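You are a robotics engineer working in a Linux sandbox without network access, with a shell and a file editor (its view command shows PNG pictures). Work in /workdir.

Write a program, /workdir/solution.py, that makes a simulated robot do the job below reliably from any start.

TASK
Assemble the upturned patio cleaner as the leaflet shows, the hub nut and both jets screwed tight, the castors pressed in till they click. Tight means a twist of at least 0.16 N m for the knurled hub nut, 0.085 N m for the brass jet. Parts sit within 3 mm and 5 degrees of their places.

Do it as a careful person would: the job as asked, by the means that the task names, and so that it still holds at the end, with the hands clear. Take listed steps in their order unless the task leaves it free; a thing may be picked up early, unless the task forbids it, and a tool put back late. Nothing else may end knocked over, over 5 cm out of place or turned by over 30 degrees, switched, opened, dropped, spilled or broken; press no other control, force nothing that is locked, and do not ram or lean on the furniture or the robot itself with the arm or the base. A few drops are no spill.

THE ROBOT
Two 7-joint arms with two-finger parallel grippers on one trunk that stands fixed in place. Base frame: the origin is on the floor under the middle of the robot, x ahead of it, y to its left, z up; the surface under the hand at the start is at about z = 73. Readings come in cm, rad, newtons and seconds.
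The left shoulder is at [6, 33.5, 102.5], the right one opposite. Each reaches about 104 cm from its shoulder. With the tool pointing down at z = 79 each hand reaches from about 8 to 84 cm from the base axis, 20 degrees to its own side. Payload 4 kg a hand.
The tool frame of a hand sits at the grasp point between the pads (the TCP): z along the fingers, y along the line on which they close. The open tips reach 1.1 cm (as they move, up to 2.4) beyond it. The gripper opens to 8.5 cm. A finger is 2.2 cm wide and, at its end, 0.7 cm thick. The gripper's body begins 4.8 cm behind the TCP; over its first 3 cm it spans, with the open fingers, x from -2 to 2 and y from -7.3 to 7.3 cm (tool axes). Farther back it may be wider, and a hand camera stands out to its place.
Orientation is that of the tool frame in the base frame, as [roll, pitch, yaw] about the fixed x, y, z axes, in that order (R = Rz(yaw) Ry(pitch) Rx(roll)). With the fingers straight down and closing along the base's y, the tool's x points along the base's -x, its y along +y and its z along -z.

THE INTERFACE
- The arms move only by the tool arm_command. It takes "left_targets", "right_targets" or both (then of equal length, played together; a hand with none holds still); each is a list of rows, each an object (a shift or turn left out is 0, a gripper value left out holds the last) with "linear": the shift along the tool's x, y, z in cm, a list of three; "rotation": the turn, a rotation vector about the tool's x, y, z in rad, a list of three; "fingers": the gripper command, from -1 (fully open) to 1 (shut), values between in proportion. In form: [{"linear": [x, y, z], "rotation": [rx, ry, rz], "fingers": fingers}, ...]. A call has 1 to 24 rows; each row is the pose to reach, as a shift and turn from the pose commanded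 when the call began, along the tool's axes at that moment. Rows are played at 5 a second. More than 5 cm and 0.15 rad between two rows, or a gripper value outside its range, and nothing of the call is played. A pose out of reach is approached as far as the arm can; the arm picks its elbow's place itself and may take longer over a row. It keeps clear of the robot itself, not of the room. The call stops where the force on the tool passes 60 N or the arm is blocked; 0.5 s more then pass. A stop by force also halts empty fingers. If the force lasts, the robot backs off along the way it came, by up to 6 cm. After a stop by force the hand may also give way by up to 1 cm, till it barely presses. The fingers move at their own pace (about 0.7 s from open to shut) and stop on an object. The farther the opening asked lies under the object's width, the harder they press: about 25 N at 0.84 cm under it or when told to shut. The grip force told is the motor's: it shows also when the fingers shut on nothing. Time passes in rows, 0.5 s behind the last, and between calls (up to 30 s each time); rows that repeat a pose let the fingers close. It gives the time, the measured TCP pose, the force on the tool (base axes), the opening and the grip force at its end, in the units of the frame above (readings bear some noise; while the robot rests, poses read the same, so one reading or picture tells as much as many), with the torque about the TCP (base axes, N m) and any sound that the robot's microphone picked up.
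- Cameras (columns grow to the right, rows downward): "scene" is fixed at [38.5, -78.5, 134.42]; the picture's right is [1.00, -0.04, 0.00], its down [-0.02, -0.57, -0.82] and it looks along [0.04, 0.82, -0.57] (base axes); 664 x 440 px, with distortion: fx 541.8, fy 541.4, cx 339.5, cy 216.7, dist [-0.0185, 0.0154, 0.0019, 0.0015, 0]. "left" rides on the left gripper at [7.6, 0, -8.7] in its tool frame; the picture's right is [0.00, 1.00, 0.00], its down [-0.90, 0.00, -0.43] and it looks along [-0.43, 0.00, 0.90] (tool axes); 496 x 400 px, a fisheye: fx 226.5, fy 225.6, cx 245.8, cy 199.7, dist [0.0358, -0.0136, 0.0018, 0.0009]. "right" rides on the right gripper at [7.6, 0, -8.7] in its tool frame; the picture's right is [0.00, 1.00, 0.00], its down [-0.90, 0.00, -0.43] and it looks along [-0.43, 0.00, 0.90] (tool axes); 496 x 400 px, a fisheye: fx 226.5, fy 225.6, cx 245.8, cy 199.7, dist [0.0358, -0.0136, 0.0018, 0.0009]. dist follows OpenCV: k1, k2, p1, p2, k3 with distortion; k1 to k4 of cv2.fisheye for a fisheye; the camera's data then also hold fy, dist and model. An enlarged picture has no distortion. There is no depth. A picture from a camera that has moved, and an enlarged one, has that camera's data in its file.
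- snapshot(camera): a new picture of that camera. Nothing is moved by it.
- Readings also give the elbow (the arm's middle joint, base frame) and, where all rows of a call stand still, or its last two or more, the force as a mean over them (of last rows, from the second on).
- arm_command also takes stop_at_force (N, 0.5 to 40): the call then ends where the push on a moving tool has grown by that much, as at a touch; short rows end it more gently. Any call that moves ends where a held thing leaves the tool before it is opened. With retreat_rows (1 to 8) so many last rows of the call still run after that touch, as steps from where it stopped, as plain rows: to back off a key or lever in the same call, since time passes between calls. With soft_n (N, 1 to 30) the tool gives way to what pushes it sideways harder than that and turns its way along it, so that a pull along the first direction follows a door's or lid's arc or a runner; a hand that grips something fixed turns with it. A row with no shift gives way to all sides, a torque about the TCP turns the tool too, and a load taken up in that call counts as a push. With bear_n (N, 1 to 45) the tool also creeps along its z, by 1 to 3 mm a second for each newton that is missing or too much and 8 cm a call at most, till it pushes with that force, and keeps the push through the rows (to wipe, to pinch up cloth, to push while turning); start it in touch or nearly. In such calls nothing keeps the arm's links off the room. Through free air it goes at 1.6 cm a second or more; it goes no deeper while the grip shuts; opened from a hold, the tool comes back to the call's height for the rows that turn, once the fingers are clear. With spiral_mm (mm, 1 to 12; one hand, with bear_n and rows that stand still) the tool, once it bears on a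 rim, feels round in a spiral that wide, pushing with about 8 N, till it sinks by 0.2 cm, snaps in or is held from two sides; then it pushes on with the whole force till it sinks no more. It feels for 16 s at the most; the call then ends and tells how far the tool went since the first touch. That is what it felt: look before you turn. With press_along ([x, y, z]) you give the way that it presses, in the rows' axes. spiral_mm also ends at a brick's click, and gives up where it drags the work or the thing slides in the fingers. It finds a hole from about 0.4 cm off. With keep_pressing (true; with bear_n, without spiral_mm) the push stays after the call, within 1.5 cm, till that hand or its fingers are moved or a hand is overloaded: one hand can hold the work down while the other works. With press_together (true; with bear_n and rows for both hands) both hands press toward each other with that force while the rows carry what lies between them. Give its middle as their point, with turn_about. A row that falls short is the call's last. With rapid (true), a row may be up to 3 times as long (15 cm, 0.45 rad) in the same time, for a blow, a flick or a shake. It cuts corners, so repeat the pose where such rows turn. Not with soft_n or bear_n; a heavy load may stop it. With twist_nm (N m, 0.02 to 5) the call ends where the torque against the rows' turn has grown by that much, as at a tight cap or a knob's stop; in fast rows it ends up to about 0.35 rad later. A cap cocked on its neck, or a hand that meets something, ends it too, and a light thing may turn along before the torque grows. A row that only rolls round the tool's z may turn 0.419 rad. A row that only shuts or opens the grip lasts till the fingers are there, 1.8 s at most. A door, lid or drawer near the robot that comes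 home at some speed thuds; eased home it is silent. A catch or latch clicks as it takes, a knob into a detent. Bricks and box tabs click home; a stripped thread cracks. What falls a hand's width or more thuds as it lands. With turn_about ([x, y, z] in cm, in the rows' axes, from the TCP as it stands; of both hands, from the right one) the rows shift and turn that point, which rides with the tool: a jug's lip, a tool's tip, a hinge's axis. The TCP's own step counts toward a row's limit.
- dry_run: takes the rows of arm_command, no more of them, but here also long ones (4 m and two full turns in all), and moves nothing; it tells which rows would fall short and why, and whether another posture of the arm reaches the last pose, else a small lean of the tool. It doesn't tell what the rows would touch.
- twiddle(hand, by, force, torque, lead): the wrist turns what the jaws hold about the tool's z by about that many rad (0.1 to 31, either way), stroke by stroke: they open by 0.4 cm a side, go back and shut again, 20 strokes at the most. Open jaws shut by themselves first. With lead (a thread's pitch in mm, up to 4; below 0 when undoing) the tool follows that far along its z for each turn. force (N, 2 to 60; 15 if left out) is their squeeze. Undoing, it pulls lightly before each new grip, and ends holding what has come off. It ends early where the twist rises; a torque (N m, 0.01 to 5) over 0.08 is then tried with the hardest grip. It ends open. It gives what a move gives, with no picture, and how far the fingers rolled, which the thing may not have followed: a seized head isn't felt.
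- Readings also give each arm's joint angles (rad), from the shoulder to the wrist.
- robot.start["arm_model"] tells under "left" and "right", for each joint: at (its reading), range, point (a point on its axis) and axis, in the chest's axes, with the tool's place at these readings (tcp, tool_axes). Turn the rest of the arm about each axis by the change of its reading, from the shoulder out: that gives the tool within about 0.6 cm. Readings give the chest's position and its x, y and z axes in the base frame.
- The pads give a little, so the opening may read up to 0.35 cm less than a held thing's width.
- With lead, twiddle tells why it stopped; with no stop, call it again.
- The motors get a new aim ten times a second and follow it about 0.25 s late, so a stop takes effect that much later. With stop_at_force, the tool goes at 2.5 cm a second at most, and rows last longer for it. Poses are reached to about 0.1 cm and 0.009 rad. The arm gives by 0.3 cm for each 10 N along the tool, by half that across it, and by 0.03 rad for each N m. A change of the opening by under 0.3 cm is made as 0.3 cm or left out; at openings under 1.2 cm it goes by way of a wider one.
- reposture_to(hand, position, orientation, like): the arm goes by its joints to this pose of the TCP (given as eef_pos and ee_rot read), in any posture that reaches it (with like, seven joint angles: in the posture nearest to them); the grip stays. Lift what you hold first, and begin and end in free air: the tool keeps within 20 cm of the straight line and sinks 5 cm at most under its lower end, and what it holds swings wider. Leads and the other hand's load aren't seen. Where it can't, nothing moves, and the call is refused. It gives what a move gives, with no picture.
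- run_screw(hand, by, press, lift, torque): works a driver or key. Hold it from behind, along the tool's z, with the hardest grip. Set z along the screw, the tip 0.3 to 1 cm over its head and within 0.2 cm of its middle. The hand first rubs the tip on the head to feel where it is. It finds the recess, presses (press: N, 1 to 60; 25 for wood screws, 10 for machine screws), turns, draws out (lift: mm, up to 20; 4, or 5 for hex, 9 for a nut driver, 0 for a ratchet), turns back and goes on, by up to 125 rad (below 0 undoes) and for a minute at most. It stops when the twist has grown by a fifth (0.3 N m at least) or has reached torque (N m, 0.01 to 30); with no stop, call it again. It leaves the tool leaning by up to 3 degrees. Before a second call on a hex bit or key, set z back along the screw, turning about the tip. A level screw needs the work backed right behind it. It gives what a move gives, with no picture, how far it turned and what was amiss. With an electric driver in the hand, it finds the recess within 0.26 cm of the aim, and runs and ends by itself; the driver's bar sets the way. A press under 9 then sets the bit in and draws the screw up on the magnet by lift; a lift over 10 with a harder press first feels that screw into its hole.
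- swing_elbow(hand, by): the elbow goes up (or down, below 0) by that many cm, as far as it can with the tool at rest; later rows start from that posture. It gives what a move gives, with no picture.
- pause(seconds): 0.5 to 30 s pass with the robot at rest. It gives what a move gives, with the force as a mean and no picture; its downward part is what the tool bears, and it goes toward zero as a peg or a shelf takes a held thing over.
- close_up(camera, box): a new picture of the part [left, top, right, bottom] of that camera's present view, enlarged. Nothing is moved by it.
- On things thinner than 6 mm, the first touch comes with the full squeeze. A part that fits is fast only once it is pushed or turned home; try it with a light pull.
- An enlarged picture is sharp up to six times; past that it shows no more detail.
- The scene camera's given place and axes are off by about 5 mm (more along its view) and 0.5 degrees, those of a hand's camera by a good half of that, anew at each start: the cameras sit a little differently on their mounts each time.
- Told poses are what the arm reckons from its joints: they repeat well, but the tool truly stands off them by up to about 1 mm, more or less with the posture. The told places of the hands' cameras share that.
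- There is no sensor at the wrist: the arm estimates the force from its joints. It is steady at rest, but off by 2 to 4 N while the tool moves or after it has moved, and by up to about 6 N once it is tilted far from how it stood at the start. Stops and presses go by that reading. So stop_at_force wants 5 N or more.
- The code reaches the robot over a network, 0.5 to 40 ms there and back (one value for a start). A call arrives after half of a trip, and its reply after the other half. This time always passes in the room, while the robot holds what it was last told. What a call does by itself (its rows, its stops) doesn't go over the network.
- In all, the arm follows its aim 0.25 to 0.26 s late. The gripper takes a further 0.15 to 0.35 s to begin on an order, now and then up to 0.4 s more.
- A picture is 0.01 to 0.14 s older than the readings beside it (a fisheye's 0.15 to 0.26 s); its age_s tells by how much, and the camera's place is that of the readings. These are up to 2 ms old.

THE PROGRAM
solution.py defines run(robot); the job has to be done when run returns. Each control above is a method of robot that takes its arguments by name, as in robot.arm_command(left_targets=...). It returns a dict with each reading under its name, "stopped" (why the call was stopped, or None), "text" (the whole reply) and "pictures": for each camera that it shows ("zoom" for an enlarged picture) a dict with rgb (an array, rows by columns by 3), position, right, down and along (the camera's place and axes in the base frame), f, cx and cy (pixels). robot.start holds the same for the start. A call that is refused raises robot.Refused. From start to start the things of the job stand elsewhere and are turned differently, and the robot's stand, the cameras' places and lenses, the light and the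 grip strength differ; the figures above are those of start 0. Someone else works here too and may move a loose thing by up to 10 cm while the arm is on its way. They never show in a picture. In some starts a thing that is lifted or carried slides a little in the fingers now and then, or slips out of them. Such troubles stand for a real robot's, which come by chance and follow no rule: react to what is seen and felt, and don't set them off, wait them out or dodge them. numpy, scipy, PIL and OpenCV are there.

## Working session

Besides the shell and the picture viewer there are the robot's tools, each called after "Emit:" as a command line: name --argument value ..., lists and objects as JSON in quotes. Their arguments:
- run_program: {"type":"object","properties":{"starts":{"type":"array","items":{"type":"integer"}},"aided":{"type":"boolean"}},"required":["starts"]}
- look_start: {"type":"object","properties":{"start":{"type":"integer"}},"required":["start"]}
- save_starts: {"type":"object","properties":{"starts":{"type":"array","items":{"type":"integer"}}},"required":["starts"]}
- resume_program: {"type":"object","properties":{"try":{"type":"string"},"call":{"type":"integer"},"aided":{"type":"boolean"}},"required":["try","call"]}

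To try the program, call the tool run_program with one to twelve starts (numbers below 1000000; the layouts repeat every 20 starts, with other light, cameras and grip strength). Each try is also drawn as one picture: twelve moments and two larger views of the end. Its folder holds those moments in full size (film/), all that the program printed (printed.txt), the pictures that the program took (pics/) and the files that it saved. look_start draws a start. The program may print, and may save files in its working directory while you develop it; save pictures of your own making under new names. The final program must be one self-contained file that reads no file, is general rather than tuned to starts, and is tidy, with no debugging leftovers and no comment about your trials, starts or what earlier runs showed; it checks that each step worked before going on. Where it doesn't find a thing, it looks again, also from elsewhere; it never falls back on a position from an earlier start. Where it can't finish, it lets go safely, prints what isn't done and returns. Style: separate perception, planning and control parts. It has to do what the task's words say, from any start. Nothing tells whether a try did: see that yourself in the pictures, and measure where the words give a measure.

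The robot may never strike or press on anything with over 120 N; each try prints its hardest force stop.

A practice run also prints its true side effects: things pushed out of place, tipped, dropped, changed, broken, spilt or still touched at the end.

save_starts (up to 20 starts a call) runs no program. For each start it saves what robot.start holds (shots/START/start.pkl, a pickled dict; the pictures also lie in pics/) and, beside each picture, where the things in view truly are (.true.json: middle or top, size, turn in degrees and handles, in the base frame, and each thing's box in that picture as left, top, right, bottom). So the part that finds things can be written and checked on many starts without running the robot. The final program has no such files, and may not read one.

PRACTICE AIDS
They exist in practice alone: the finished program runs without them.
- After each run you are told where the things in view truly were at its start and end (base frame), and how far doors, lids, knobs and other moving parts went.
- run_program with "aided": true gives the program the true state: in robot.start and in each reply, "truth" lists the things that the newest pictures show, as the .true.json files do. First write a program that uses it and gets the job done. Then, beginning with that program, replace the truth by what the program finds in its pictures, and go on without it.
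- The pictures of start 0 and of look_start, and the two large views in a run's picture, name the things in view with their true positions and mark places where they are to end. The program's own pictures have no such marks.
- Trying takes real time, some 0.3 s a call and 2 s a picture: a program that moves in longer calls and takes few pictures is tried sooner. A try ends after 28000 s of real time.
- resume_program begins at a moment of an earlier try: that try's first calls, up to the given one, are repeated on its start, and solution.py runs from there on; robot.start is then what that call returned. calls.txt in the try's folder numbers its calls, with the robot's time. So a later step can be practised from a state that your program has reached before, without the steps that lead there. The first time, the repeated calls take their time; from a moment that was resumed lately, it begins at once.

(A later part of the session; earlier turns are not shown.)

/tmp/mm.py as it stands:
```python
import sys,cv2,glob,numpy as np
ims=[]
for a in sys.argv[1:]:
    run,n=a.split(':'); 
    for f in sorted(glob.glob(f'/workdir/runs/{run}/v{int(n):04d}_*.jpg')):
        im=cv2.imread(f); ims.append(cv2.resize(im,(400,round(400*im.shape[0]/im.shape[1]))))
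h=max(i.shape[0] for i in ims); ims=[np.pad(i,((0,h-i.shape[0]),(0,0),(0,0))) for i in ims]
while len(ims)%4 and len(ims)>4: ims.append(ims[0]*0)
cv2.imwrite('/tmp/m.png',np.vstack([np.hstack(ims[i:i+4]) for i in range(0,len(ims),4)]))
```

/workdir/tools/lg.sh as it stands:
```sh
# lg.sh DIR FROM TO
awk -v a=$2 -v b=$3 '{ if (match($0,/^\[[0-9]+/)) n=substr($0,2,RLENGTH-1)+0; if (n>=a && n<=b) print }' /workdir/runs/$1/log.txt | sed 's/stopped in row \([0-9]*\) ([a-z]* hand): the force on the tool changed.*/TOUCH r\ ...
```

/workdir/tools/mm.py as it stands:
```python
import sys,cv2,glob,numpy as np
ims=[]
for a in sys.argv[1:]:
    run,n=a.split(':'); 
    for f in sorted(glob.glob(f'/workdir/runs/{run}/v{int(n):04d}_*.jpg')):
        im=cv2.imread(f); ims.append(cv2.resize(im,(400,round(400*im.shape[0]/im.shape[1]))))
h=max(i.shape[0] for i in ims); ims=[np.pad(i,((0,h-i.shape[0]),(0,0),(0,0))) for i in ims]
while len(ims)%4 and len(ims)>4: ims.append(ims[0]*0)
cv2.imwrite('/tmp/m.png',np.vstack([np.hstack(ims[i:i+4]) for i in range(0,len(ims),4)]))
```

```bash
cd /workdir && cat src/c_models.py
```

```text
# ======================================================================================
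# What the things look like (cm; z runs up from each part's lowest face as it is fitted)
# ======================================================================================

TABLE = 73.0
DECK_FLOOR = 0.35
DECK_WALL = 10.8
QUARTER = math.pi / 2


@dataclasses.dataclass(eq=False)
class Grip:
    """Two faces to hold a part by. The frame lies midway between them, its y across them."""

    place: np.ndarray
    width: float
    patch: tuple


@dataclasses.dataclass(eq=False)
class Kind:
    """A sort of thing: its shape, spots of its colour, and the ways it can be held.

    rests are its usual poses on the table, perches those in the rack, and falls those it may drop into.
    rolls are the turns about its own axis that change its looks.
    The pads stay keep_off above its lowest face as it is fitted.
    """

    name: str
    shape: Shape
    tint: str
    spots: np.ndarray
    rests: list
    perches: list = ()
    falls: list = ()
    rolls: tuple = (0.0,)
    grips: list = ()
    keep_off: float = 0.0
    wobble: float = 0.01

    def middle(self):
        return (self.shape.cloud.min(0) + self.shape.cloud.max(0)) / 2

    def radius(self):
        return np.linalg.norm(self.shape.cloud - self.middle, axis=1).max()


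def yaws(count, period=2 * math.pi):
    return [turn(z=period * index / count) for index in range(count)]


def all_round(rest, count):
    return [yaw @ rest for yaw in yaws(count)]


def spots(radius, *heights):
    return np.vstack([np.c_[ring(radius, 10), np.full(10, z)] for z in heights])


def round_grips(radius, bottom, top):
    return [Grip(yaw @ shift(z=(bottom + top) / 2), 2 * radius, (0.0, (top - bottom) / 2))
            for yaw in yaws(12, math.pi)]


def on_edge(radius, height):
    return shift(z=radius) @ turn(x=QUARTER) @ shift(z=-height / 2)


def upside_down(height):
    return shift(z=height) @ turn(x=math.pi)


BEARING = Kind(
    "ball bearing",
    Shape(Lathe([(0.75, 0), (1.6, 0), (1.6, 1.18), (1.52, 1.26), (0.83, 1.26), (0.75, 1.18)],
                marks=[(radius, z) for radius in (1.03, 1.33) for z in (0, 1.26)])),
    "red", spots(1.18, -0.01, 1.27), rests=[np.eye(4)], falls=all_round(on_edge(1.6, 1.26), 24),
    grips=round_grips(1.6, 0.1, 1.2), keep_off=0.68)

COLLAR = Kind(
    "blue collar",
    Shape(Lathe([(0.75, 0), (1.4, 0), (1.4, 0.72), (1.344, 0.776), (0.83, 0.776), (0.75, 0.7)])),
    "blue", np.r_[spots(1.08, -0.01, 0.79), spots(1.41, 0.4)],
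    rests=[np.eye(4)], falls=all_round(on_edge(1.4, 0.776), 24),
    grips=round_grips(1.4, 0.05, 0.72), keep_off=0.15)

BOSSES = [side @ shift(7.8) for side in yaws(2)]
BAR = Kind(
    "spray bar",
    Shape(Prism(rectangle(1.44, 1.14), 0, 1.18, hole=rectangle(0.63, 0.43)),
          *(Lathe([(0, 0), (0.97, 0), (0.97, 1.2), (0.685, 1.2), (0.585, 1.1), (0.585, 0.37), (0, 0.37)], boss)
            for boss in BOSSES),
          *(Lathe([(0, 1.3), (0.52, 1.3), (0.52, 7), (0, 7)], side @ shift(z=0.57) @ turn(y=QUARTER))
            for side in yaws(2))),
    "bare", np.r_[grid((-8.6, -7, -4, -1, 1, 4, 7, 8.6), [0.0], (-0.01, 1.2)), grid((-1, 0, 1), (-1.15, 1.15), [0.6])],
    rests=yaws(60, math.pi),
    falls=[*all_round(upside_down(1.2), 120)[:60], *all_round(on_edge(1.14, 1.18), 120)],
    grips=[Grip(shift(z=0.59), 2.28, (1.0, 0.55))], keep_off=0.25)
BAR_SWING = 16.6
BOSS_GRIPS = [Grip(boss @ shift(z=0.6), 1.94, (0.0, 0.55)) for boss in BOSSES]

NUT = Kind(
    "hub nut",
    Shape(Lathe([(0, 1.1), (0.42, 1.1), (0.42, 0), (1.38, 0), (1.38, 1.26), (1.21, 1.47), (0, 1.47)])),
    "gleam", np.r_[spots(0.5, 1.48), spots(0.9, -0.01), spots(1.39, 0.7)[::2]],
    rests=[np.eye(4)], falls=[upside_down(1.47), *all_round(on_edge(1.38, 1.47), 24)],
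    grips=round_grips(1.39, 0.05, 1.25), keep_off=0.3)

JET = Kind(
    "brass jet",
    Shape(Lathe([(0, 0), (0.43, 0), (0.53, 0.1), (0.53, 0.63), (0, 0.63)]),
          Prism(ring(0.925, 6), 0.63, 1.6),
          Lathe([(0, 1.6), (0.68, 1.69), (0.46, 1.69), (0.46, 1.95), (0, 1.95)])),
    "brass", np.r_[np.c_[ring(0.82, 6, math.pi / 6).repeat(2, 0), np.tile((0.9, 1.35), 6)],
                   grid((-0.2, 0.2), (-0.2, 0.2), (-0.01, 1.96))],
    rests=all_round(on_edge(0.8, 1.95), 30),
    falls=[yaw @ rest for rest in (np.eye(4), upside_down(1.95)) for yaw in yaws(4, math.pi / 3)],
    rolls=(0.0, math.pi / 6),
    grips=[Grip(yaw @ shift(z=1.115), width, (half, 0.48))
           for yaw, (width, half) in zip(yaws(6, math.pi), [(1.6, 0.4), (1.85, 0.0)] * 3)],
    keep_off=-0.05)

WHEEL = shift(-0.81, 0, 4.31) @ turn(x=QUARTER)
FORK = [(-0.81, 2.62), (0.77, 2.62), (-0.44, 4.81), (-1.12, 4.8), (-1.31, 4.21)]
CASTOR = Kind(
    "castor",
    Shape(Lathe([(0, 0), (0.3, 0), (0.395, 0.1), (0.395, 2.05), (1.11, 2.05), (1.11, 2.62), (0, 2.62)],
                marks=[(0.395, 0.41), (0.395, 0.645)]),
          Lathe([(0, -0.63), (1.35, -0.63), (1.5, -0.45), (1.5, 0.45), (1.35, 0.63), (0, 0.63)], WHEEL,
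                marks=[(0.91, 0.635), (0.91, -0.635)]),
          Prism(FORK, 0.77, 0.905, turn(x=QUARTER)), Prism(FORK, -0.905, -0.77, turn(x=QUARTER))),
    "red", apply(WHEEL, spots(0.74, 0.65, -0.65)),
    rests=[rest for side in (-0.085, math.pi + 0.085)
           for rest in all_round(shift(z=0.935) @ turn(x=-0.03 - QUARTER) @ turn(z=side) @ shift(0.6, 0, -2.9), 36)],
    perches=all_round(shift(z=0.15), 24), rolls=tuple(np.arange(12) * math.pi / 6),
    grips=[Grip(shift(*WHEEL[:3, 3]) @ turn(z=QUARTER), 3.0, (0.42, 0.0))],
    keep_off=2.9, wobble=0.12)

RACK = Kind(
    "castor rack",
    Shape(Prism(rectangle(10.15, 1.7), 0, 2.18), Prism(rectangle(11.58, 1.7), 0, 0.1),
          *(Lathe([(0.43, 2.18), (0.43, 2.181)], shift(x)) for x in (-8.4, -2.8, 2.8, 8.4)),
          *(Lathe([(0, 0.1), (0.5, 0.1), (0.5, 0.5), (0, 0.5)], shift(x)) for x in (-10.9, 10.9))),
    "wood", grid(np.arange(-9.5, 10, 3.8), (-1.1, 1.1), (2.2,)), rests=yaws(60, math.pi))

LUGS = [turn(z=math.pi / 4) @ side @ shift(14.0) for side in yaws(4)]
BOWL = Lathe([(0, 0), (11.05, 0), (11.05, 4.47), (11.27, 4.47), (11.27, 5.65), (10.85, 5.65),
              (DECK_WALL, DECK_FLOOR), (0, DECK_FLOOR)])
HUB = [Lathe([(0, DECK_FLOOR), (2.2, DECK_FLOOR), (2.2, 1.63), (2.1, 1.73), (1.72, 1.73), (1.62, 1.63), (1.62, 1.15),
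              (0.733, 1.15), (0.733, 3.13), (0.633, 3.23), (0, 3.23)]),
       Prism(rectangle(0.585, 0.38), 3.23, 4.35),
       Lathe([(0, 4.35), (0.387, 4.35), (0.387, 5.43), (0, 5.43)])]
SOCKETS = [solid for lug in LUGS for solid in (
    Lathe([(0.42, 0.52), (0.99, 0.52), (0.99, 2.92), (0.5, 2.92), (0.42, 2.84)], lug),
    Prism(rectangle(1.1, 0.685), 0.98, 2.26, lug @ shift(-1.95)))]
DECK = Kind("deck", Shape(BOWL, *HUB, *SOCKETS),
            "bare", spots(6.0, DECK_FLOOR + 0.05), rests=yaws(45, QUARTER))
ROUND_OF_DECK = dataclasses.replace(DECK, shape=Shape(BOWL), rests=[np.eye(4)])


@dataclasses.dataclass(eq=False)
class Seat:
    """A part's place in the deck's frame.

    The part may first touch when it is entry above it, and rests slack above it until it is fastened.
    """

    kind: Kind
    place: np.ndarray
    entry: float
    slack: float = 0.0
    twist: float = 0.0

    @property
    def swings(self):
        """Whether it goes along with the bar's play on the spindle's key."""
        return self.kind in (BAR, JET)


BAR_HEIGHT = 3.28
THREAD_LEAD_MM = 1.25
STEPS = [[Seat(BEARING, shift(z=1.2), entry=4.3)],
         [Seat(COLLAR, shift(z=2.48), entry=3.0)],
         [Seat(BAR, shift(z=BAR_HEIGHT), entry=2.2)],
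         [Seat(NUT, shift(z=4.5), entry=1.0, slack=0.75, twist=0.24)],
         [Seat(JET, boss @ shift(z=BAR_HEIGHT + 0.52), entry=0.75, slack=0.42, twist=0.13) for boss in BOSSES],
         [Seat(CASTOR, shift(*lug[:2, 3], 0.92), entry=2.05, slack=0.12) for lug in LUGS]]


FINGER_LINES = [((x0, side * y0, z0), (x1, side * y1, z1)) for side in (-1, 1) for x0, y0, z0, x1, y1, z1 in [
    (1.1, 4.421, -2.595, 1.1, 4.421, 0.454), (1.1, 4.921, -2.595, 1.1, 4.921, 0.454),
    (1.1, 4.421, -2.595, 1.1, 4.921, -2.595), (1.0, 4.421, 0.955, 1.0, 4.921, 0.955),
    (-0.5, 4.266, 1.154, 0.5, 4.266, 1.154), (-1.1, 4.266, -2.446, -1.1, 4.266, 0.454)]]
OPEN = 8.5
PAD_HALF_WIDTH = 1.1
HAND_BOXES = [((-2.2, -7.4, -10.0), (2.2, 7.4, -4.8)), ((5.9, -1.8, -12.0), (10.1, 1.8, -8.1)),
              ((-5.7, -4.3, -13.0), (6.0, 4.3, -8.1)), ((-5.0, -7.0, -17.5), (8.3, 7.0, -13.0)),
              ((-5.0, -5.0, -36.0), (5.0, 5.0, -17.5))]


def tip_depth(gap):
    """How far the finger tips reach beyond the tool's origin at this opening."""
    return float(np.interp(gap, (0, 1.05, 2.1, 3.25, 4.25, 5.9, 8.5), (2.38, 2.41, 2.4, 2.3, 2.2, 1.88, 1.1)))


def finger_boxes(gap):
    """Boxes, in the tool's frame, round both fingers' pads, backs, knuckles and links."""
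    tip, inner = tip_depth(gap), gap / 2
    for half, near, far, top, end in ((PAD_HALF_WIDTH, 0.0, 0.7, 3.8, 0.0), (0.75, 0.7, 1.4, 3.8, 0.55),
                                      (1.4, 0.0, 1.7, 4.3, 3.8), (1.5, 0.0, 3.3, 5.3, 4.3),
                                      (1.5, 0.0, 4.0, 6.1, 5.3), (2.0, 0.0, 5.0, 7.3, 6.1)):
        outer = min(inner + far, 7.6)
        yield (-half, inner + near, tip - top), (half, outer, tip - end)
        yield (-half, -outer, tip - top), (half, -inner - near, tip - end)


def hand_corners(gap):
    """The corners of the boxes round what the hand's camera sees of the hand."""
    return [grid(*zip(low, high)) for low, high in (*finger_boxes(gap), HAND_BOXES[0])]


@functools.cache
def hand_points(*gaps):
    """Points on the hand and wrist, with the fingers at each of these openings."""
    return np.vstack([*(box_faces(low, high, 0.55 if high[2] > 0 else 1.1)
                        for gap in gaps for low, high in finger_boxes(gap)),
                      *(box_faces(low, high, 2.0) for low, high in HAND_BOXES)])
```

```bash
cd /workdir && python3 tools/mm.py 035_start86:273 035_start86:346 035_start86:357 035_start86:377 035_start86:381 035_start86:392
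```

```text
(no output)
```

View /tmp/m.png

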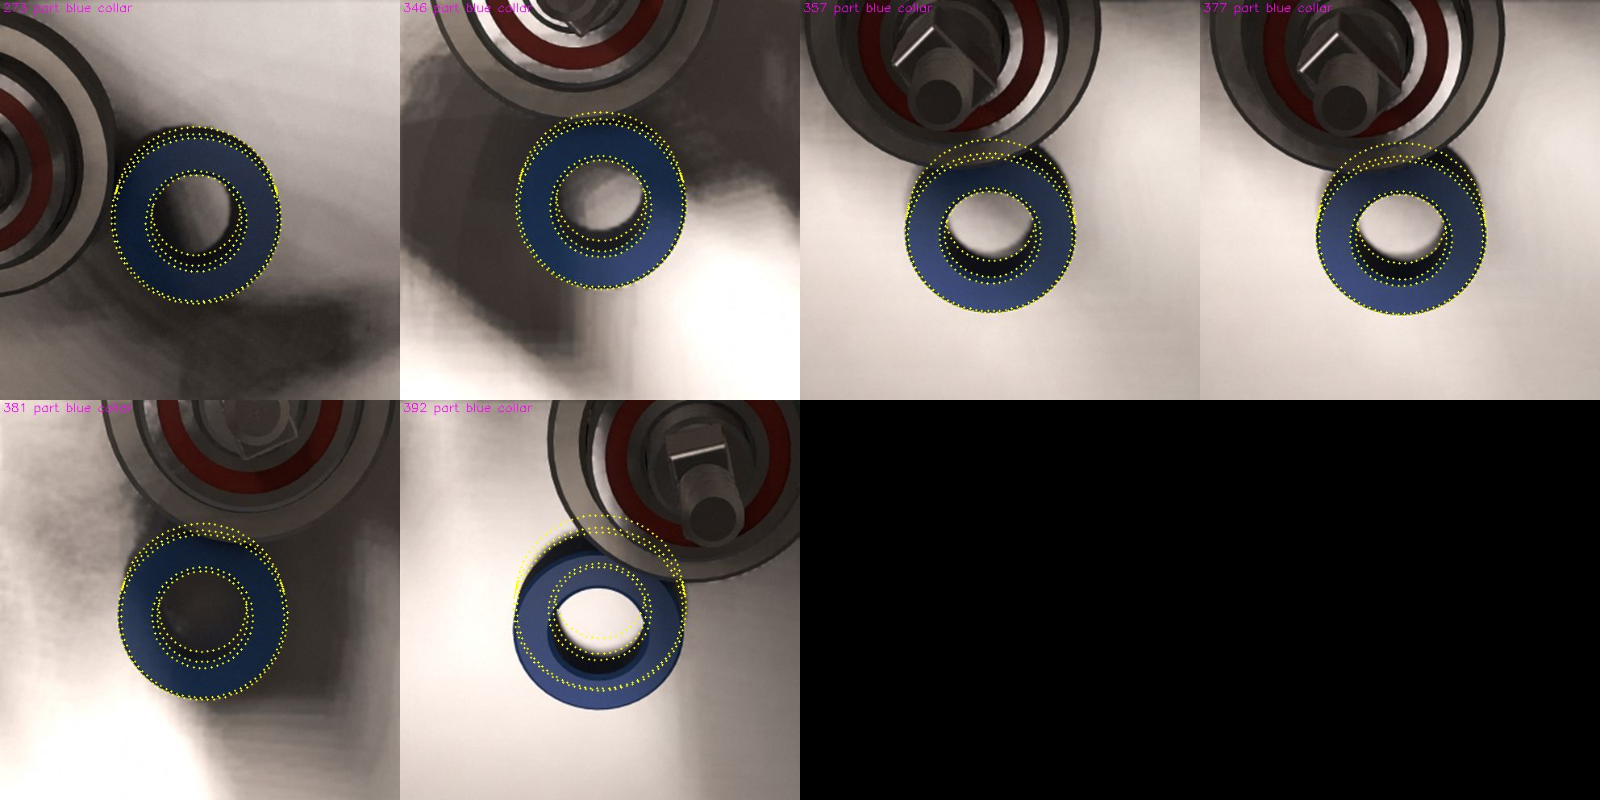

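```bash
cd /workdir && sh tools/lg.sh 035_start83 195 700 200 | grep -v "^ [a-z]* *[a-z]* [0-9].* lean" | grep -v "seat s" | head -70; echo ======; sh tools/lg.sh 035_start89 300 700 200 | grep -v "^ castor\|^ brass\|^ hub" | grep -v "seat s" | head -50
```

```text
[198] DROP blue collar seat [53.99 4.89 83.08]
[199] TRUE seal collar [46.8 6. 73.8] -75.0 tilt 0
[200] *** Setback: drop
[262] survey True votes 0.2 
[268] stance blue collar [-0.06 0.07 0.01] lean 0.021 yaw 2 s0.00
[268] CHOOSE blue collar [47.02 6.09 73.78] right cost -2.53 w2.80 grasp 2.03 spare 0.7 pick tilt 17d camyaw -15 place tilt 17d camyaw -15 [50.22 6.09 73.4 ] SLIDE [-1. -0. -0.] [3.2 0. 0. ]
[273] part blue collar s0.95 lean 0 [46.8 6.06 73.78] [-0.22 -0.03 -0. 0. -0. -0. ]
[278] TRUE seal collar [46.6 6.3 73.8] -76.0 tilt 0
[279] {'sf': 7.0} [50.15, 5.62, 76.05] F [-2.8, 0.6, 1.0] gap 0.0 stopped in row 7 (right hand): the held thing left the tool; the commanded pose is now the measured one
[281] CHOOSE blue collar [50. 6.06 73.78] right cost 1.04 w2.80 grasp 1.43 spare 1.4 pick tilt 14d camyaw -15 place tilt 14d camyaw -43 [55.96 4.73 75.51] seat
[286] part blue collar s0.95 lean 0 [50. 6.06 73.78] [0. 0. 0. 0. 0. 0.]
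[286] *** Setback: the blue collar isn't where it was seen
[345] survey True votes 0.25 
[345] CHOOSE blue collar [46.88 6.31 73.79] left cost -4.01 w2.80 grasp 2.33 spare 0.7 pick tilt 17d camyaw -15 place tilt 17d camyaw -15 [50.07 6.31 73.4 ] SLIDE [-1. -0. -0.] [3.2 0. 0. ]
[350] part blue collar s0.95 lean 0 [46.78 6.26 73.78] [-0.1 -0.05 -0.01 0. -0. 0. ]
[356] TRUE seal collar [46.8 6.1 74.2] -75.0 tilt 18
[356] {'sf': 7.0} [49.54, 5.8, 76.25] F [-0.5, -0.2, 1.4] gap 0.0 stopped in row 6 (left hand): the held thing left the tool; the commanded pose is now the measured one
[358] CHOOSE blue collar [49.98 6.26 73.78] left cost 1.00 w2.80 grasp 1.43 spare 1.4 pick tilt 14d camyaw -15 place tilt 14d camyaw 2 [56.06 4.71 75.49] seat
[363] part blue collar s0.95 lean 0 [49.98 6.26 73.78] [0. 0. 0. 0. 0. 0.]
[363] *** Setback: the blue collar isn't where it was seen
[423] survey True votes 0.25 
[423] CHOOSE blue collar [46.95 6.25 73.8 ] right cost -3.48 w2.80 grasp 2.32 spare 0.7 pick tilt 17u camyaw 165 place tilt 17u camyaw 165 [49.9 5.03 73.42] SLIDE [-0.92 0.38 -0. ] [ 2.96 -1.22 0. ]
[428] part blue collar s0.97 lean 0 [46.74 6.13 73.8 ] [-0.21 -0.13 -0. -0. -0. -0. ]
[434] {'sf': 7.0} [49.33, 5.29, 76.29] F [-0.8, 0.5, 5.2] gap 0.0 stopped in row 6 (right hand): the held thing left the tool; the commanded pose is now the measured one
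[436] CHOOSE blue collar [49.7 4.9 73.8] right cost 1.21 w2.80 grasp 1.05 spare 1.4 pick tilt 0d camyaw 180 place tilt 0u camyaw 167 [55.92 4.53 75.5 ] seat
[441] part blue collar s0.97 lean 0 [49.7 4.9 73.8] [0. 0. 0. 0. 0. 0.]
[441] *** Setback: the blue collar isn't where it was seen
[500] survey True votes 0.27 
[500] CHOOSE blue collar [46.86 6.35 73.77] right cost -3.95 w2.80 grasp 2.36 spare 0.7 pick tilt 17u camyaw 165 place tilt 17u camyaw 165 [49.82 5.13 73.38] SLIDE [-0.92 0.38 -0. ] [ 2.96 -1.22 0. ]
[508] part blue collar s0.96 lean 0 [46.69 6.19 73.77] [-0.18 -0.17 0. -0. -0. -0. ]
[513] TRUE seal collar [47.2 8.1 73.8] -140.0 tilt 0
[513] {} [48.08, 5.77, 76.24] F [-1.7, 0.1, 0.8] gap 0.0 stopped in row 2 (right hand): the held thing left the tool; the commanded pose is now the measured one
[516] CHOOSE blue collar [49.89 6.19 73.77] right cost 1.24 w2.80 grasp 1.05 spare 1.4 pick tilt 0d camyaw 165 place tilt 0u camyaw 167 [55.92 4.51 75.49] seat
[521] part blue collar s0.96 lean 0 [49.89 6.19 73.77] [0. 0. 0. 0. 0. 0.]
[521] *** Setback: the blue collar isn't where it was seen
[581] survey True votes 0.27 
[581] CHOOSE blue collar [47.49 8.13 73.82] left cost -3.05 w2.80 grasp 2.00 spare 0.7 pick tilt 17d camyaw -30 place tilt 17d camyaw -30 [50.44 6.9 73.43] SLIDE [-0.92 0.38 -0. ] [ 2.96 -1.22 0. ]
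[586] part blue collar s0.94 lean 0 [47.35 8.08 73.81] [-0.14 -0.04 -0.01 -0. -0.01 0.04]
[592] {'sf': 7.0} [50.22, 6.63, 76.12] F [0.2, 0.3, 1.4] gap 0.0 stopped in row 6 (left hand): the held thing left the tool; the commanded pose is now the measured one
[594] CHOOSE blue collar [50.31 6.86 73.81] left cost 1.02 w2.80 grasp 1.43 spare 1.4 pick tilt 14d camyaw -28 place tilt 15d camyaw 2 [56. 4.72 75.47] seat
[599] part blue collar s0.94 lean 0 [50.31 6.86 73.81] [0. 0. 0. 0. 0. 0.]
[599] *** Setback: the blue collar isn't where it was seen
[659] survey True votes 0.28 
[659] CHOOSE blue collar [47.47 8.06 73.78] right cost -3.02 w2.80 grasp 2.06 spare 0.7 pick tilt 17d camyaw -30 place tilt 17d camyaw -30 [50.43 6.83 73.4 ] SLIDE [-0.92 0.38 -0. ] [ 2.96 -1.22 0. ]
[664] part blue collar s0.96 lean 0 [47.25 8.07 73.79] [-0.22 0.01 0. 0. 0. -0. ]
[670] {'sf': 7.0} [51.12, 6.31, 76.05] F [-0.4, 1.4, 2.7] gap 0.0 stopped in row 9 (right hand): the held thing left the tool; the commanded pose is now the measured one
[672] CHOOSE blue collar [50.21 6.84 73.79] right cost 1.02 w2.80 grasp 1.43 spare 1.4 pick tilt 14d camyaw -30 place tilt 14d camyaw -43 [55.94 4.75 75.52] seat
[677] part blue collar s0.96 lean 0 [50.21 6.84 73.79] [0. 0. 0. 0. 0. 0.]
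[677] *** Setback: the blue collar isn't where it was seen
[680] *** Not done: blue collar, spray bar, hub nut, brass jet, brass jet, castor, castor, castor, castor
======
[303] {'bear_n': 15.0} [46.54, -1.0, 78.21] F [0.3, 1.1, 13.7] gap 2.76 
[303] release [-0.01 -0.02 -0.04] F [0.3, 1.1, 13.7]
[304] TRUE seal collar [46.4 -1. 75.9] 122.0 tilt 0
[308] stance blue collar [-0.01 -0.03 -0. ] lean 0.004 yaw -150 s0.90
[308] *** Fitted: blue collar
[308] CHOOSE spray bar [50.09 14.83 73.6 ] left cost 3.04 w2.28 grasp 2.13 spare 1.4 pick tilt 29d camyaw 6 place tilt 29d camyaw 86 [46.42 -1.01 76.31] seat
[316] part spray bar s0.65 lean 0 [50.14 14.85 73.59] [ 0.05 0.03 -0.01 0. -0. -0. ]
[320] part spray bar s0.59 lean 0 [50.21 14.87 73.58] [ 0.07 0.02 -0.01 0. -0. 0. ]
[326] DROP spray bar seat [45.26 -0.83 83.1 ]
[327] TRUE spray bar [44.6 3.7 74. ] 16.0 tilt 180
[328] *** Setback: drop
[388] survey True votes 0.85 
 deck 46.3,-1.0,75.7 86 lean 1 s0.67 
 spray bar 44.6,3.7,73.8 16 lean 0 s0.66
[393] stance spray bar [ 0. -0.06 -0.5 ] lean 0.006 yaw 4 s0.19
[393] CHOOSE spray bar [44.58 3.7 73.84] right cost 2.16 w2.28 grasp 1.14 spare 1.4 pick tilt 0d camyaw 16 place tilt 0d camyaw 88 [46.27 -1.05 76.14] seat
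[398] part spray bar s0.78 lean 180 [44.51 3.65 73.95] [-0.07 -0.04 0.11 -3.02 -0.85 -0.01]
[398] *** Setback: the spray bar lies otherwise than planned for
[398] CHOOSE spray bar [44.51 3.65 73.95] right cost 14.42 w2.28 grasp 0.97 spare 1.4 pick tilt 0u camyaw -164 place tilt 40u camyaw 113 [38.89 19.63 78.77] STOPOVER
[403] part spray bar s0.76 lean 180 [44.63 3.67 73.94] [ 0.12 0.01 -0.01 -0. 0. 0. ]
[403] *** Setback: the spray bar lies otherwise than planned for
[403] CHOOSE spray bar [44.63 3.67 73.94] right cost -0.97 w2.31 grasp 1.83 spare 0.7 pick tilt 17u camyaw -165 place tilt 17u camyaw -165 [45.86 0.71 74.54] SLIDE [-0.38 0.92 -0. ] [ 1.22 -2.96 0. ]
[407] part spray bar s0.79 lean 180 [44.63 3.67 73.93] [-0. 0.01 -0.01 0. 0. 0. ]
[410] {'sf': 6.0} [44.85, 2.69, 78.05] F [0.5, -1.5, 1.7] gap 3.08 TOUCH r3
[411] {'sf': 6.0} [44.84, 2.72, 78.05] F [0.7, -1.8, 1.5] gap 3.08 TOUCH r3
[411] *** Setback: a finger met something at the spray bar
[474] survey True votes 0.91 
 deck 46.2,-0.9,75.7 86 lean 0 s0.70 
 spray bar 44.3,3.7,73.8 16 lean 1 s0.54
[474] CHOOSE spray bar [44.34 3.74 73.79] left cost 2.17 w2.28 grasp 1.15 spare 1.4 pick tilt 0u camyaw 16 place tilt 1u camyaw -93 [46.23 -0.95 76.11] seat
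[479] part spray bar s0.82 lean 180 [44.61 3.74 73.95] [ 0.27 -0. 0.16 3.02 0.85 -0.02]
[479] *** Setback: the spray bar lies otherwise than planned for
[479] CHOOSE spray bar [44.61 3.74 73.95] left cost 14.43 w2.28 grasp 0.97 spare 1.4 pick tilt 0d camyaw -164 place tilt 40u camyaw 50 [63.67 15.8 79.42] STOPOVER
[484] part spray bar s0.79 lean 180 [44.55 3.7 73.95] [-0.05 -0.04 -0. -0. 0. 0. ]
[486] *** Setback: the left hand fell short
[488] CHOOSE spray bar [44.55 3.7 73.95] left cost 14.81 w2.28 grasp 0.97 spare 1.4 pick tilt 0d camyaw -164 place tilt 40u camyaw -131 [35.32 16.23 79.51] STOPOVER
[492] part spray bar s0.82 lean 180 [44.55 3.74 73.95] [-0. 0.04 -0. -0. 0. -0. ]
[494] *** Setback: the left hand fell short
[500] *** Not done: spray bar, hub nut, brass jet, brass jet, castor, castor, castor, castor
```

```bash
cd /workdir && sh tools/lg.sh 035_start85 960 1300 200 | grep -v "^ castor\|^ hub" | grep -v "seat s" | head -70; grep -n "MAP_CELL =\|MAP_SIZE =" src/*.py; grep -n "def cloud" -A14 src/b_solids.py
```

```text
[970] survey True votes 0.77 
 deck 47.1,9.3,75.8 86 lean 0 s0.64 
 brass jet 42.9,2.3,74.1 83 lean 90 s0.56
[970] CHOOSE brass jet [42.86 2.33 74.13] right cost 5.60 w2.14 grasp 1.48 spare 1.4 pick tilt 17d camyaw 60 place tilt 17d camyaw 97 [ 42.16 -16.49 73.8 ] STOPOVER
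[975] part brass jet s0.76 lean 90 [42.73 2.34 74.13] [-0.13 0.01 0. -0. 0. -0. ]
[977] TRUE patio cleaner deck [46.6 9.5 75.9] -96.0 tilt 0
[977] TRUE ball bearing [46.6 9.6 74.8] -109.0 tilt 180
[977] TRUE seal collar [46.6 9.5 75.9] -121.0 tilt 2
[977] TRUE spray bar [46.6 9.5 76.9] -100.0 tilt 2
[977] TRUE knurled hub nut [46.6 9.5 78.3] -50.0 tilt 0
[977] TRUE brass jet [47.9 17.2 78.2] 156.0 tilt 2
[977] TRUE brass jet [42.1 2.7 74.2] 81.0 tilt 90
[979] part brass jet s0.69 lean 90 [42.09 2.76 74.13] [-0.63 0.42 0. 0. 0. -0.03]
[979] *** Setback: the brass jet lies otherwise than planned for
[980] TRUE brass jet [47.6 17.2 78. ] 158.0 tilt 1
[981] CHOOSE brass jet [42.09 2.76 74.13] right cost -0.49 w0.00 grasp 0.12 spare 0.0 pick tilt 0u camyaw 67 place tilt 0u camyaw 67 [41.13 6.11 74.14] SLIDE [0. 0. 0.] [0. 3.2 0. ]
[987] part brass jet s0.69 lean 90 [42.07 2.77 74.13] [-0.02 0.01 0. 0. 0. -0.01]
[991] TRUE brass jet [42.5 3.8 74.2] 81.0 tilt 90
[991] {'bear_n': 8.0} [40.57, 6.07, 75.86] F [-0.5, -0.2, 1.1] gap 0.0 
[992] CHOOSE brass jet [40.85 5.73 74.13] right cost 5.03 w2.05 grasp 1.54 spare 1.4 pick tilt 0d camyaw -150 place tilt 0d camyaw 100 [31.49 18.84 73.8 ] STOPOVER
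[998] part brass jet s0.69 lean 90 [40.85 5.73 74.13] [0. 0. 0. 0. 0. 0.]
[998] *** Setback: the brass jet isn't where it was seen
[1057] survey True votes 0.77 
 deck 46.7,9.5,75.7 84 lean 0 s0.63 
 brass jet 42.6,3.7,74.1 80 lean 90 s0.65 
[1057] CHOOSE brass jet [42.55 3.72 74.05] left cost 5.86 w2.10 grasp 1.24 spare 0.7 pick tilt 0d camyaw -135 place tilt 0u camyaw -95 [ 42.16 -16.49 73.8 ] STOPOVER
[1062] part brass jet s0.79 lean 90 [42.41 3.75 74.15] [-0.14 0.02 0.1 -0. 0. 0.01]
[1066] part brass jet s0.78 lean 90 [42.39 3.81 74.15] [-0.02 0.06 -0. 0. 0. -0.01]
[1068] {'sf': 12.0} [42.66, 3.29, 79.63] F [-3.4, 1.7, 0.4] gap 2.75 TOUCH r1
[1068] *** Setback: the left hand was stopped: TOUCH r1
[1069] TRUE brass jet [47.3 17.4 77.7] 160.0 tilt 2
[1130] survey True votes 0.77 
 deck 46.7,9.6,75.8 84 lean 0 s0.63 
 brass jet 42.5,3.8,74.1 80 lean 90 s0.64 
[1130] CHOOSE brass jet [42.51 3.8 74.08] right cost 5.82 w2.10 grasp 1.17 spare 0.7 pick tilt 0u camyaw 45 place tilt 0d camyaw 85 [ 42.16 -16.49 73.8 ] STOPOVER
[1134] part brass jet s0.75 lean 90 [42.4 3.84 74.08] [-0.11 0.04 0. -0. 0. -0. ]
[1136] TRUE patio cleaner deck [46.3 10.2 75.9] -97.0 tilt 0
[1136] TRUE ball bearing [46.3 10.2 74.8] -110.0 tilt 180
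[1136] TRUE seal collar [46.3 10.2 75.9] -120.0 tilt 3
[1136] TRUE spray bar [46.3 10.2 76.9] -99.0 tilt 3
[1136] TRUE knurled hub nut [46.3 10.2 78.3] -52.0 tilt 0
[1136] TRUE brass jet [47.5 17.9 78.2] 157.0 tilt 3
[1136] TRUE brass jet [42. 4.5 74.2] 79.0 tilt 90
[1138] part brass jet s0.65 lean 90 [42.04 4.59 74.19] [-0.36 0.75 0.1 0.01 -0.01 -0.02]
[1139] {'sf': 12.0} [42.65, 3.74, 79.55] F [-1.5, 0.8, 6.1] gap 2.83 TOUCH r1
[1139] *** Setback: the right hand was stopped: TOUCH r1
[1141] TRUE brass jet [47.6 17.9 77.7] 156.0 tilt 1
[1203] survey True votes 0.77 
 deck 46.4,10.2,75.8 83 lean 1 s0.65 
 brass jet 42.1,4.5,74.1 79 lean 90 s0.55
[1203] CHOOSE brass jet [42.1 4.55 74.15] right cost 6.94 w2.11 grasp 1.25 spare 1.4 pick tilt 0d camyaw -135 place tilt 0u camyaw 116 [31.49 19.84 73.8 ] STOPOVER
[1210] part brass jet s0.63 lean 90 [41.95 4.46 74.15] [-0.15 -0.08 0. 0. 0. 0.01]
[1212] TRUE patio cleaner deck [46. 10.9 75.9] -99.0 tilt 0
[1212] TRUE ball bearing [46. 10.9 74.8] -112.0 tilt 180
[1212] TRUE seal collar [46. 10.9 75.9] -123.0 tilt 2
[1212] TRUE spray bar [46. 10.9 76.9] -103.0 tilt 2
[1212] TRUE knurled hub nut [46. 10.9 78.3] -53.0 tilt 0
[1212] TRUE brass jet [47.7 18.5 78.2] 153.0 tilt 2
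[1212] TRUE brass jet [41.5 5.3 74.2] 77.0 tilt 90
[1214] part brass jet s0.73 lean 84 [41.59 5.34 73.97] [-0.36 0.88 -0.18 -0.01 -0.1 -0.08]
[1215] TRUE brass jet [47.6 18.6 77.7] 153.0 tilt 1
[1220] part brass jet s0.78 lean 90 [41.46 5.27 74.15] [-0.13 -0.07 0.18 0.01 0.1 0.04]
[1225] part brass jet s0.71 lean 94 [41.42 5.36 73.99] [-0.04 0.09 -0.16 0.02 0.07 -0.03]
[1227] TRUE patio cleaner deck [45.7 11.5 75.9] -101.0 tilt 0
[1227] TRUE ball bearing [45.7 11.6 74.8] -113.0 tilt 180
[1227] TRUE seal collar [45.7 11.6 75.9] -125.0 tilt 2
[1227] TRUE spray bar [45.7 11.5 76.9] -104.0 tilt 2
[1227] TRUE knurled hub nut [45.7 11.5 78.3] -55.0 tilt 0
[1227] TRUE brass jet [47.6 19. 78.2] 151.0 tilt 2
[1227] TRUE brass jet [41.1 6.1 74.2] 76.0 tilt 90
src/e_perception.py:212:MAP_CELL = 0.2
src/e_perception.py:213:MAP_SIZE = (500, 700)
125:    def cloud(self):
126-        """Points that fill the shape."""
127-        clouds = [self.edges(100 * UP, 0.15)[0]]
128-        for solid in self.solids:
129-            points = grid(*(span(low + 0.05, high - 0.05, 0.16) for low, high in solid.bounds.T if high > low))
130-            if points.shape[1] == 3:
131-                clouds.append(apply(solid.place, points[solid.holds(points)]))
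132-        return np.vstack(clouds)
133-
134-    def holds(self, points):
135-        return np.any([solid.holds(apply(inverse(solid.place), points)) for solid in self.solids], 0)
136-
137-    def hides(self, points, eye):
138-        """Which of the points this shape hides from eye."""
139-        hidden = np.zeros(len(points), bool)
```

```bash
cd /workdir && sed -n 478,496p runs/035_start89/calls.txt | cut -c1-260; cat tools/pl.py; cat tools/mc.py | head -60
```

```text
478 628.4 s close_up
479 628.6 s close_up
480 641.7 s reposture_to
481 646.9 s reposture_to
482 647.9 s pause
483 647.9 s close_up
484 648.2 s close_up
485 653.1 s arm_command
486 654.1 s arm_command
487 655.1 s arm_command
488 656.4 s arm_command
489 663.9 s arm_command
490 664.9 s pause
491 664.9 s close_up
492 665.1 s close_up
493 669.8 s arm_command
494 670.8 s arm_command
495 671.8 s arm_command
496 673.1 s arm_command
import sys,glob,pickle,types,time,math,numpy as np
sys.path.insert(0,'/workdir/tools')
np.set_printoptions(suppress=True,precision=2,linewidth=200)
M=types.ModuleType('sol'); sys.modules['sol']=M
for f in sorted(glob.glob('/workdir/src/*.py')): exec(compile(open(f).read(),f,'exec'),M.__dict__)
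globals().update({k:v for k,v in M.__dict__.items() if not k.startswith('__')})
KINDS={k.name:k for k in M.__dict__.values() if isinstance(k,Kind) and k is not ROUND_OF_DECK}
def job(run,n=None):
    s=int(run.split('start')[1])%20
    fs=sorted(glob.glob(f'/workdir/runs/{run}/bench*.pkl'),key=lambda f:int(f.split('bench')[1][:-4]))
    f=fs[0] if n is None else min(fs,key=lambda f:abs(int(f.split('bench')[1][:-4])-n))
    d=pickle.load(open(f,'rb'))
    J=Job(types.SimpleNamespace(start=pickle.load(open(f'/workdir/shots/{s}/start.pkl','rb'))))
    b=J.bench; b.clutter=d['clutter'].astype(np.float32); b.first_clutter=pickle.load(open(fs[0],'rb'))['clutter']
    for name,pose,score in d['things']:
        t=Thing(KINDS[name],pose,score)
        if name=='deck': b.deck=t
        elif name=='castor rack': b.rack=[t]
        elif score==1:
            seat=min((s for st in STEPS for s in st if s.kind is t.kind),key=lambda s:distance(b.home(s),pose))
            b.fitted[seat]=inverse(b.home(seat))@pose; J.done.add(seat)
        else: b.loose.append(t)
    import cv2,os
    for a in J.arms:
        a.mount=d['mounts'][a.side]
        fs=sorted(glob.glob(f'/workdir/runs/{run}/pics/000_{a.side}.png'))
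        if fs: a.gains=white_balance(cv2.imread(fs[0])[:,:,::-1])
        else: print('no start picture')
    return J
def tl(T): return f"tilt {math.degrees(math.acos(np.clip(-T[2,2],-1,1))):.0f}{'u' if T[2,0]>0 else 'd'} yaw {math.degrees(heading(T[:3,0])):.0f}"
# mc.py KIND N SEED : how often a dropped part can be taken
import sys; sys.path.insert(0,'/workdir/tools')
from pl import *
RUNS=['022_start31','022_start32','022_start33','022_start34','020_start20','020_start21','020_start24','020_start28']
def case(kind,rng,mode):
    J=job(rng.choice(RUNS)); b=J.bench
    for st in STEPS:
        if st[0].kind is kind: seats=st; break
        for s in st: b.fitted[s]=np.eye(4); J.done.add(s); b.loose=[p for p in b.loose if p.kind is not s.kind]
    b.loose=[p for p in b.loose if p.kind is not kind]
    c=b.deck.pose[:3,3]
    def free(p):
        cl=apply(p.pose,kind.shape.cloud[::3])
        if any(o.kind.shape.holds(apply(inverse(o.pose),cl[cl[:,2]>p.bottom+.08])).any() for o in b.things): return False
        return b.clutter[map_cells(cl)].max()<1.35
    for _ in range(500):
        poses=kind.rests if rng.random()<.7 or not kind.falls else kind.falls
        R=turn(z=rng.uniform(0,7))@poses[rng.integers(len(poses))]
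        R=shift(*-apply(R,kind.middle)[:2])@R
        d=level(rng.uniform(0,7))
        if mode in('in','inwall'): p=c+d*10.8*math.sqrt(rng.random()); g=TABLE+DECK_FLOOR
        elif mode=='bar': p=apply(b.deck.pose,(rng.uniform(-9,9),rng.uniform(-.8,.8),0)); g=TABLE+DECK_FLOOR
        elif mode in('out','outwall'): p=c+d*rng.uniform(11.5,16); g=TABLE; d=-d
        else: p=apply(b.rack[0].pose,(rng.uniform(-12,12),rng.choice([-1,1])*rng.uniform(2,5),0)); g=TABLE
        t=Thing(kind,shift(p[0],p[1],g)@R)
        if not free(t): continue
        if mode.endswith('wall'):
            for _ in range(120):
                u=Thing(kind,shift(*.1*d)@t.pose)
                if not free(u): break
                t=u
        return J,t,seats
    return None
if __name__=='__main__':
    for name in sys.argv[1].split(','):
        kind=getattr(M,name); out=[]
        for mode in (sys.argv[3].split(',') if len(sys.argv)>3 else ('in','inwall','out','outwall','rack')):
            res=''; t0=time.time()
            for i in range(int(sys.argv[2])):
                r=case(kind,np.random.default_rng([i,len(mode),len(name)]),mode)
                if r is None: res+='- '; continue
                J,t,seats=r; J.bench.loose.append(t)
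                c=''
                for k in range(4):
                    try: m,g=J.choose(seats)
                    except Setback: c+='x'; break
                    if isinstance(m,Slide): c+='>' if m.pressing else 'p' if m.approach@m.stroke<0 else 'r' if m.grasp.width else '}'; t.pose=m.goal.pose; continue
                    c+='S' if m.goal.seat else 'd' if m.cost<DEAD_END else 'e'; break
                res+=c+' '
            print(name,mode,res,f'{(time.time()-t0)/int(sys.argv[2]):.1f}s',flush=True)
```

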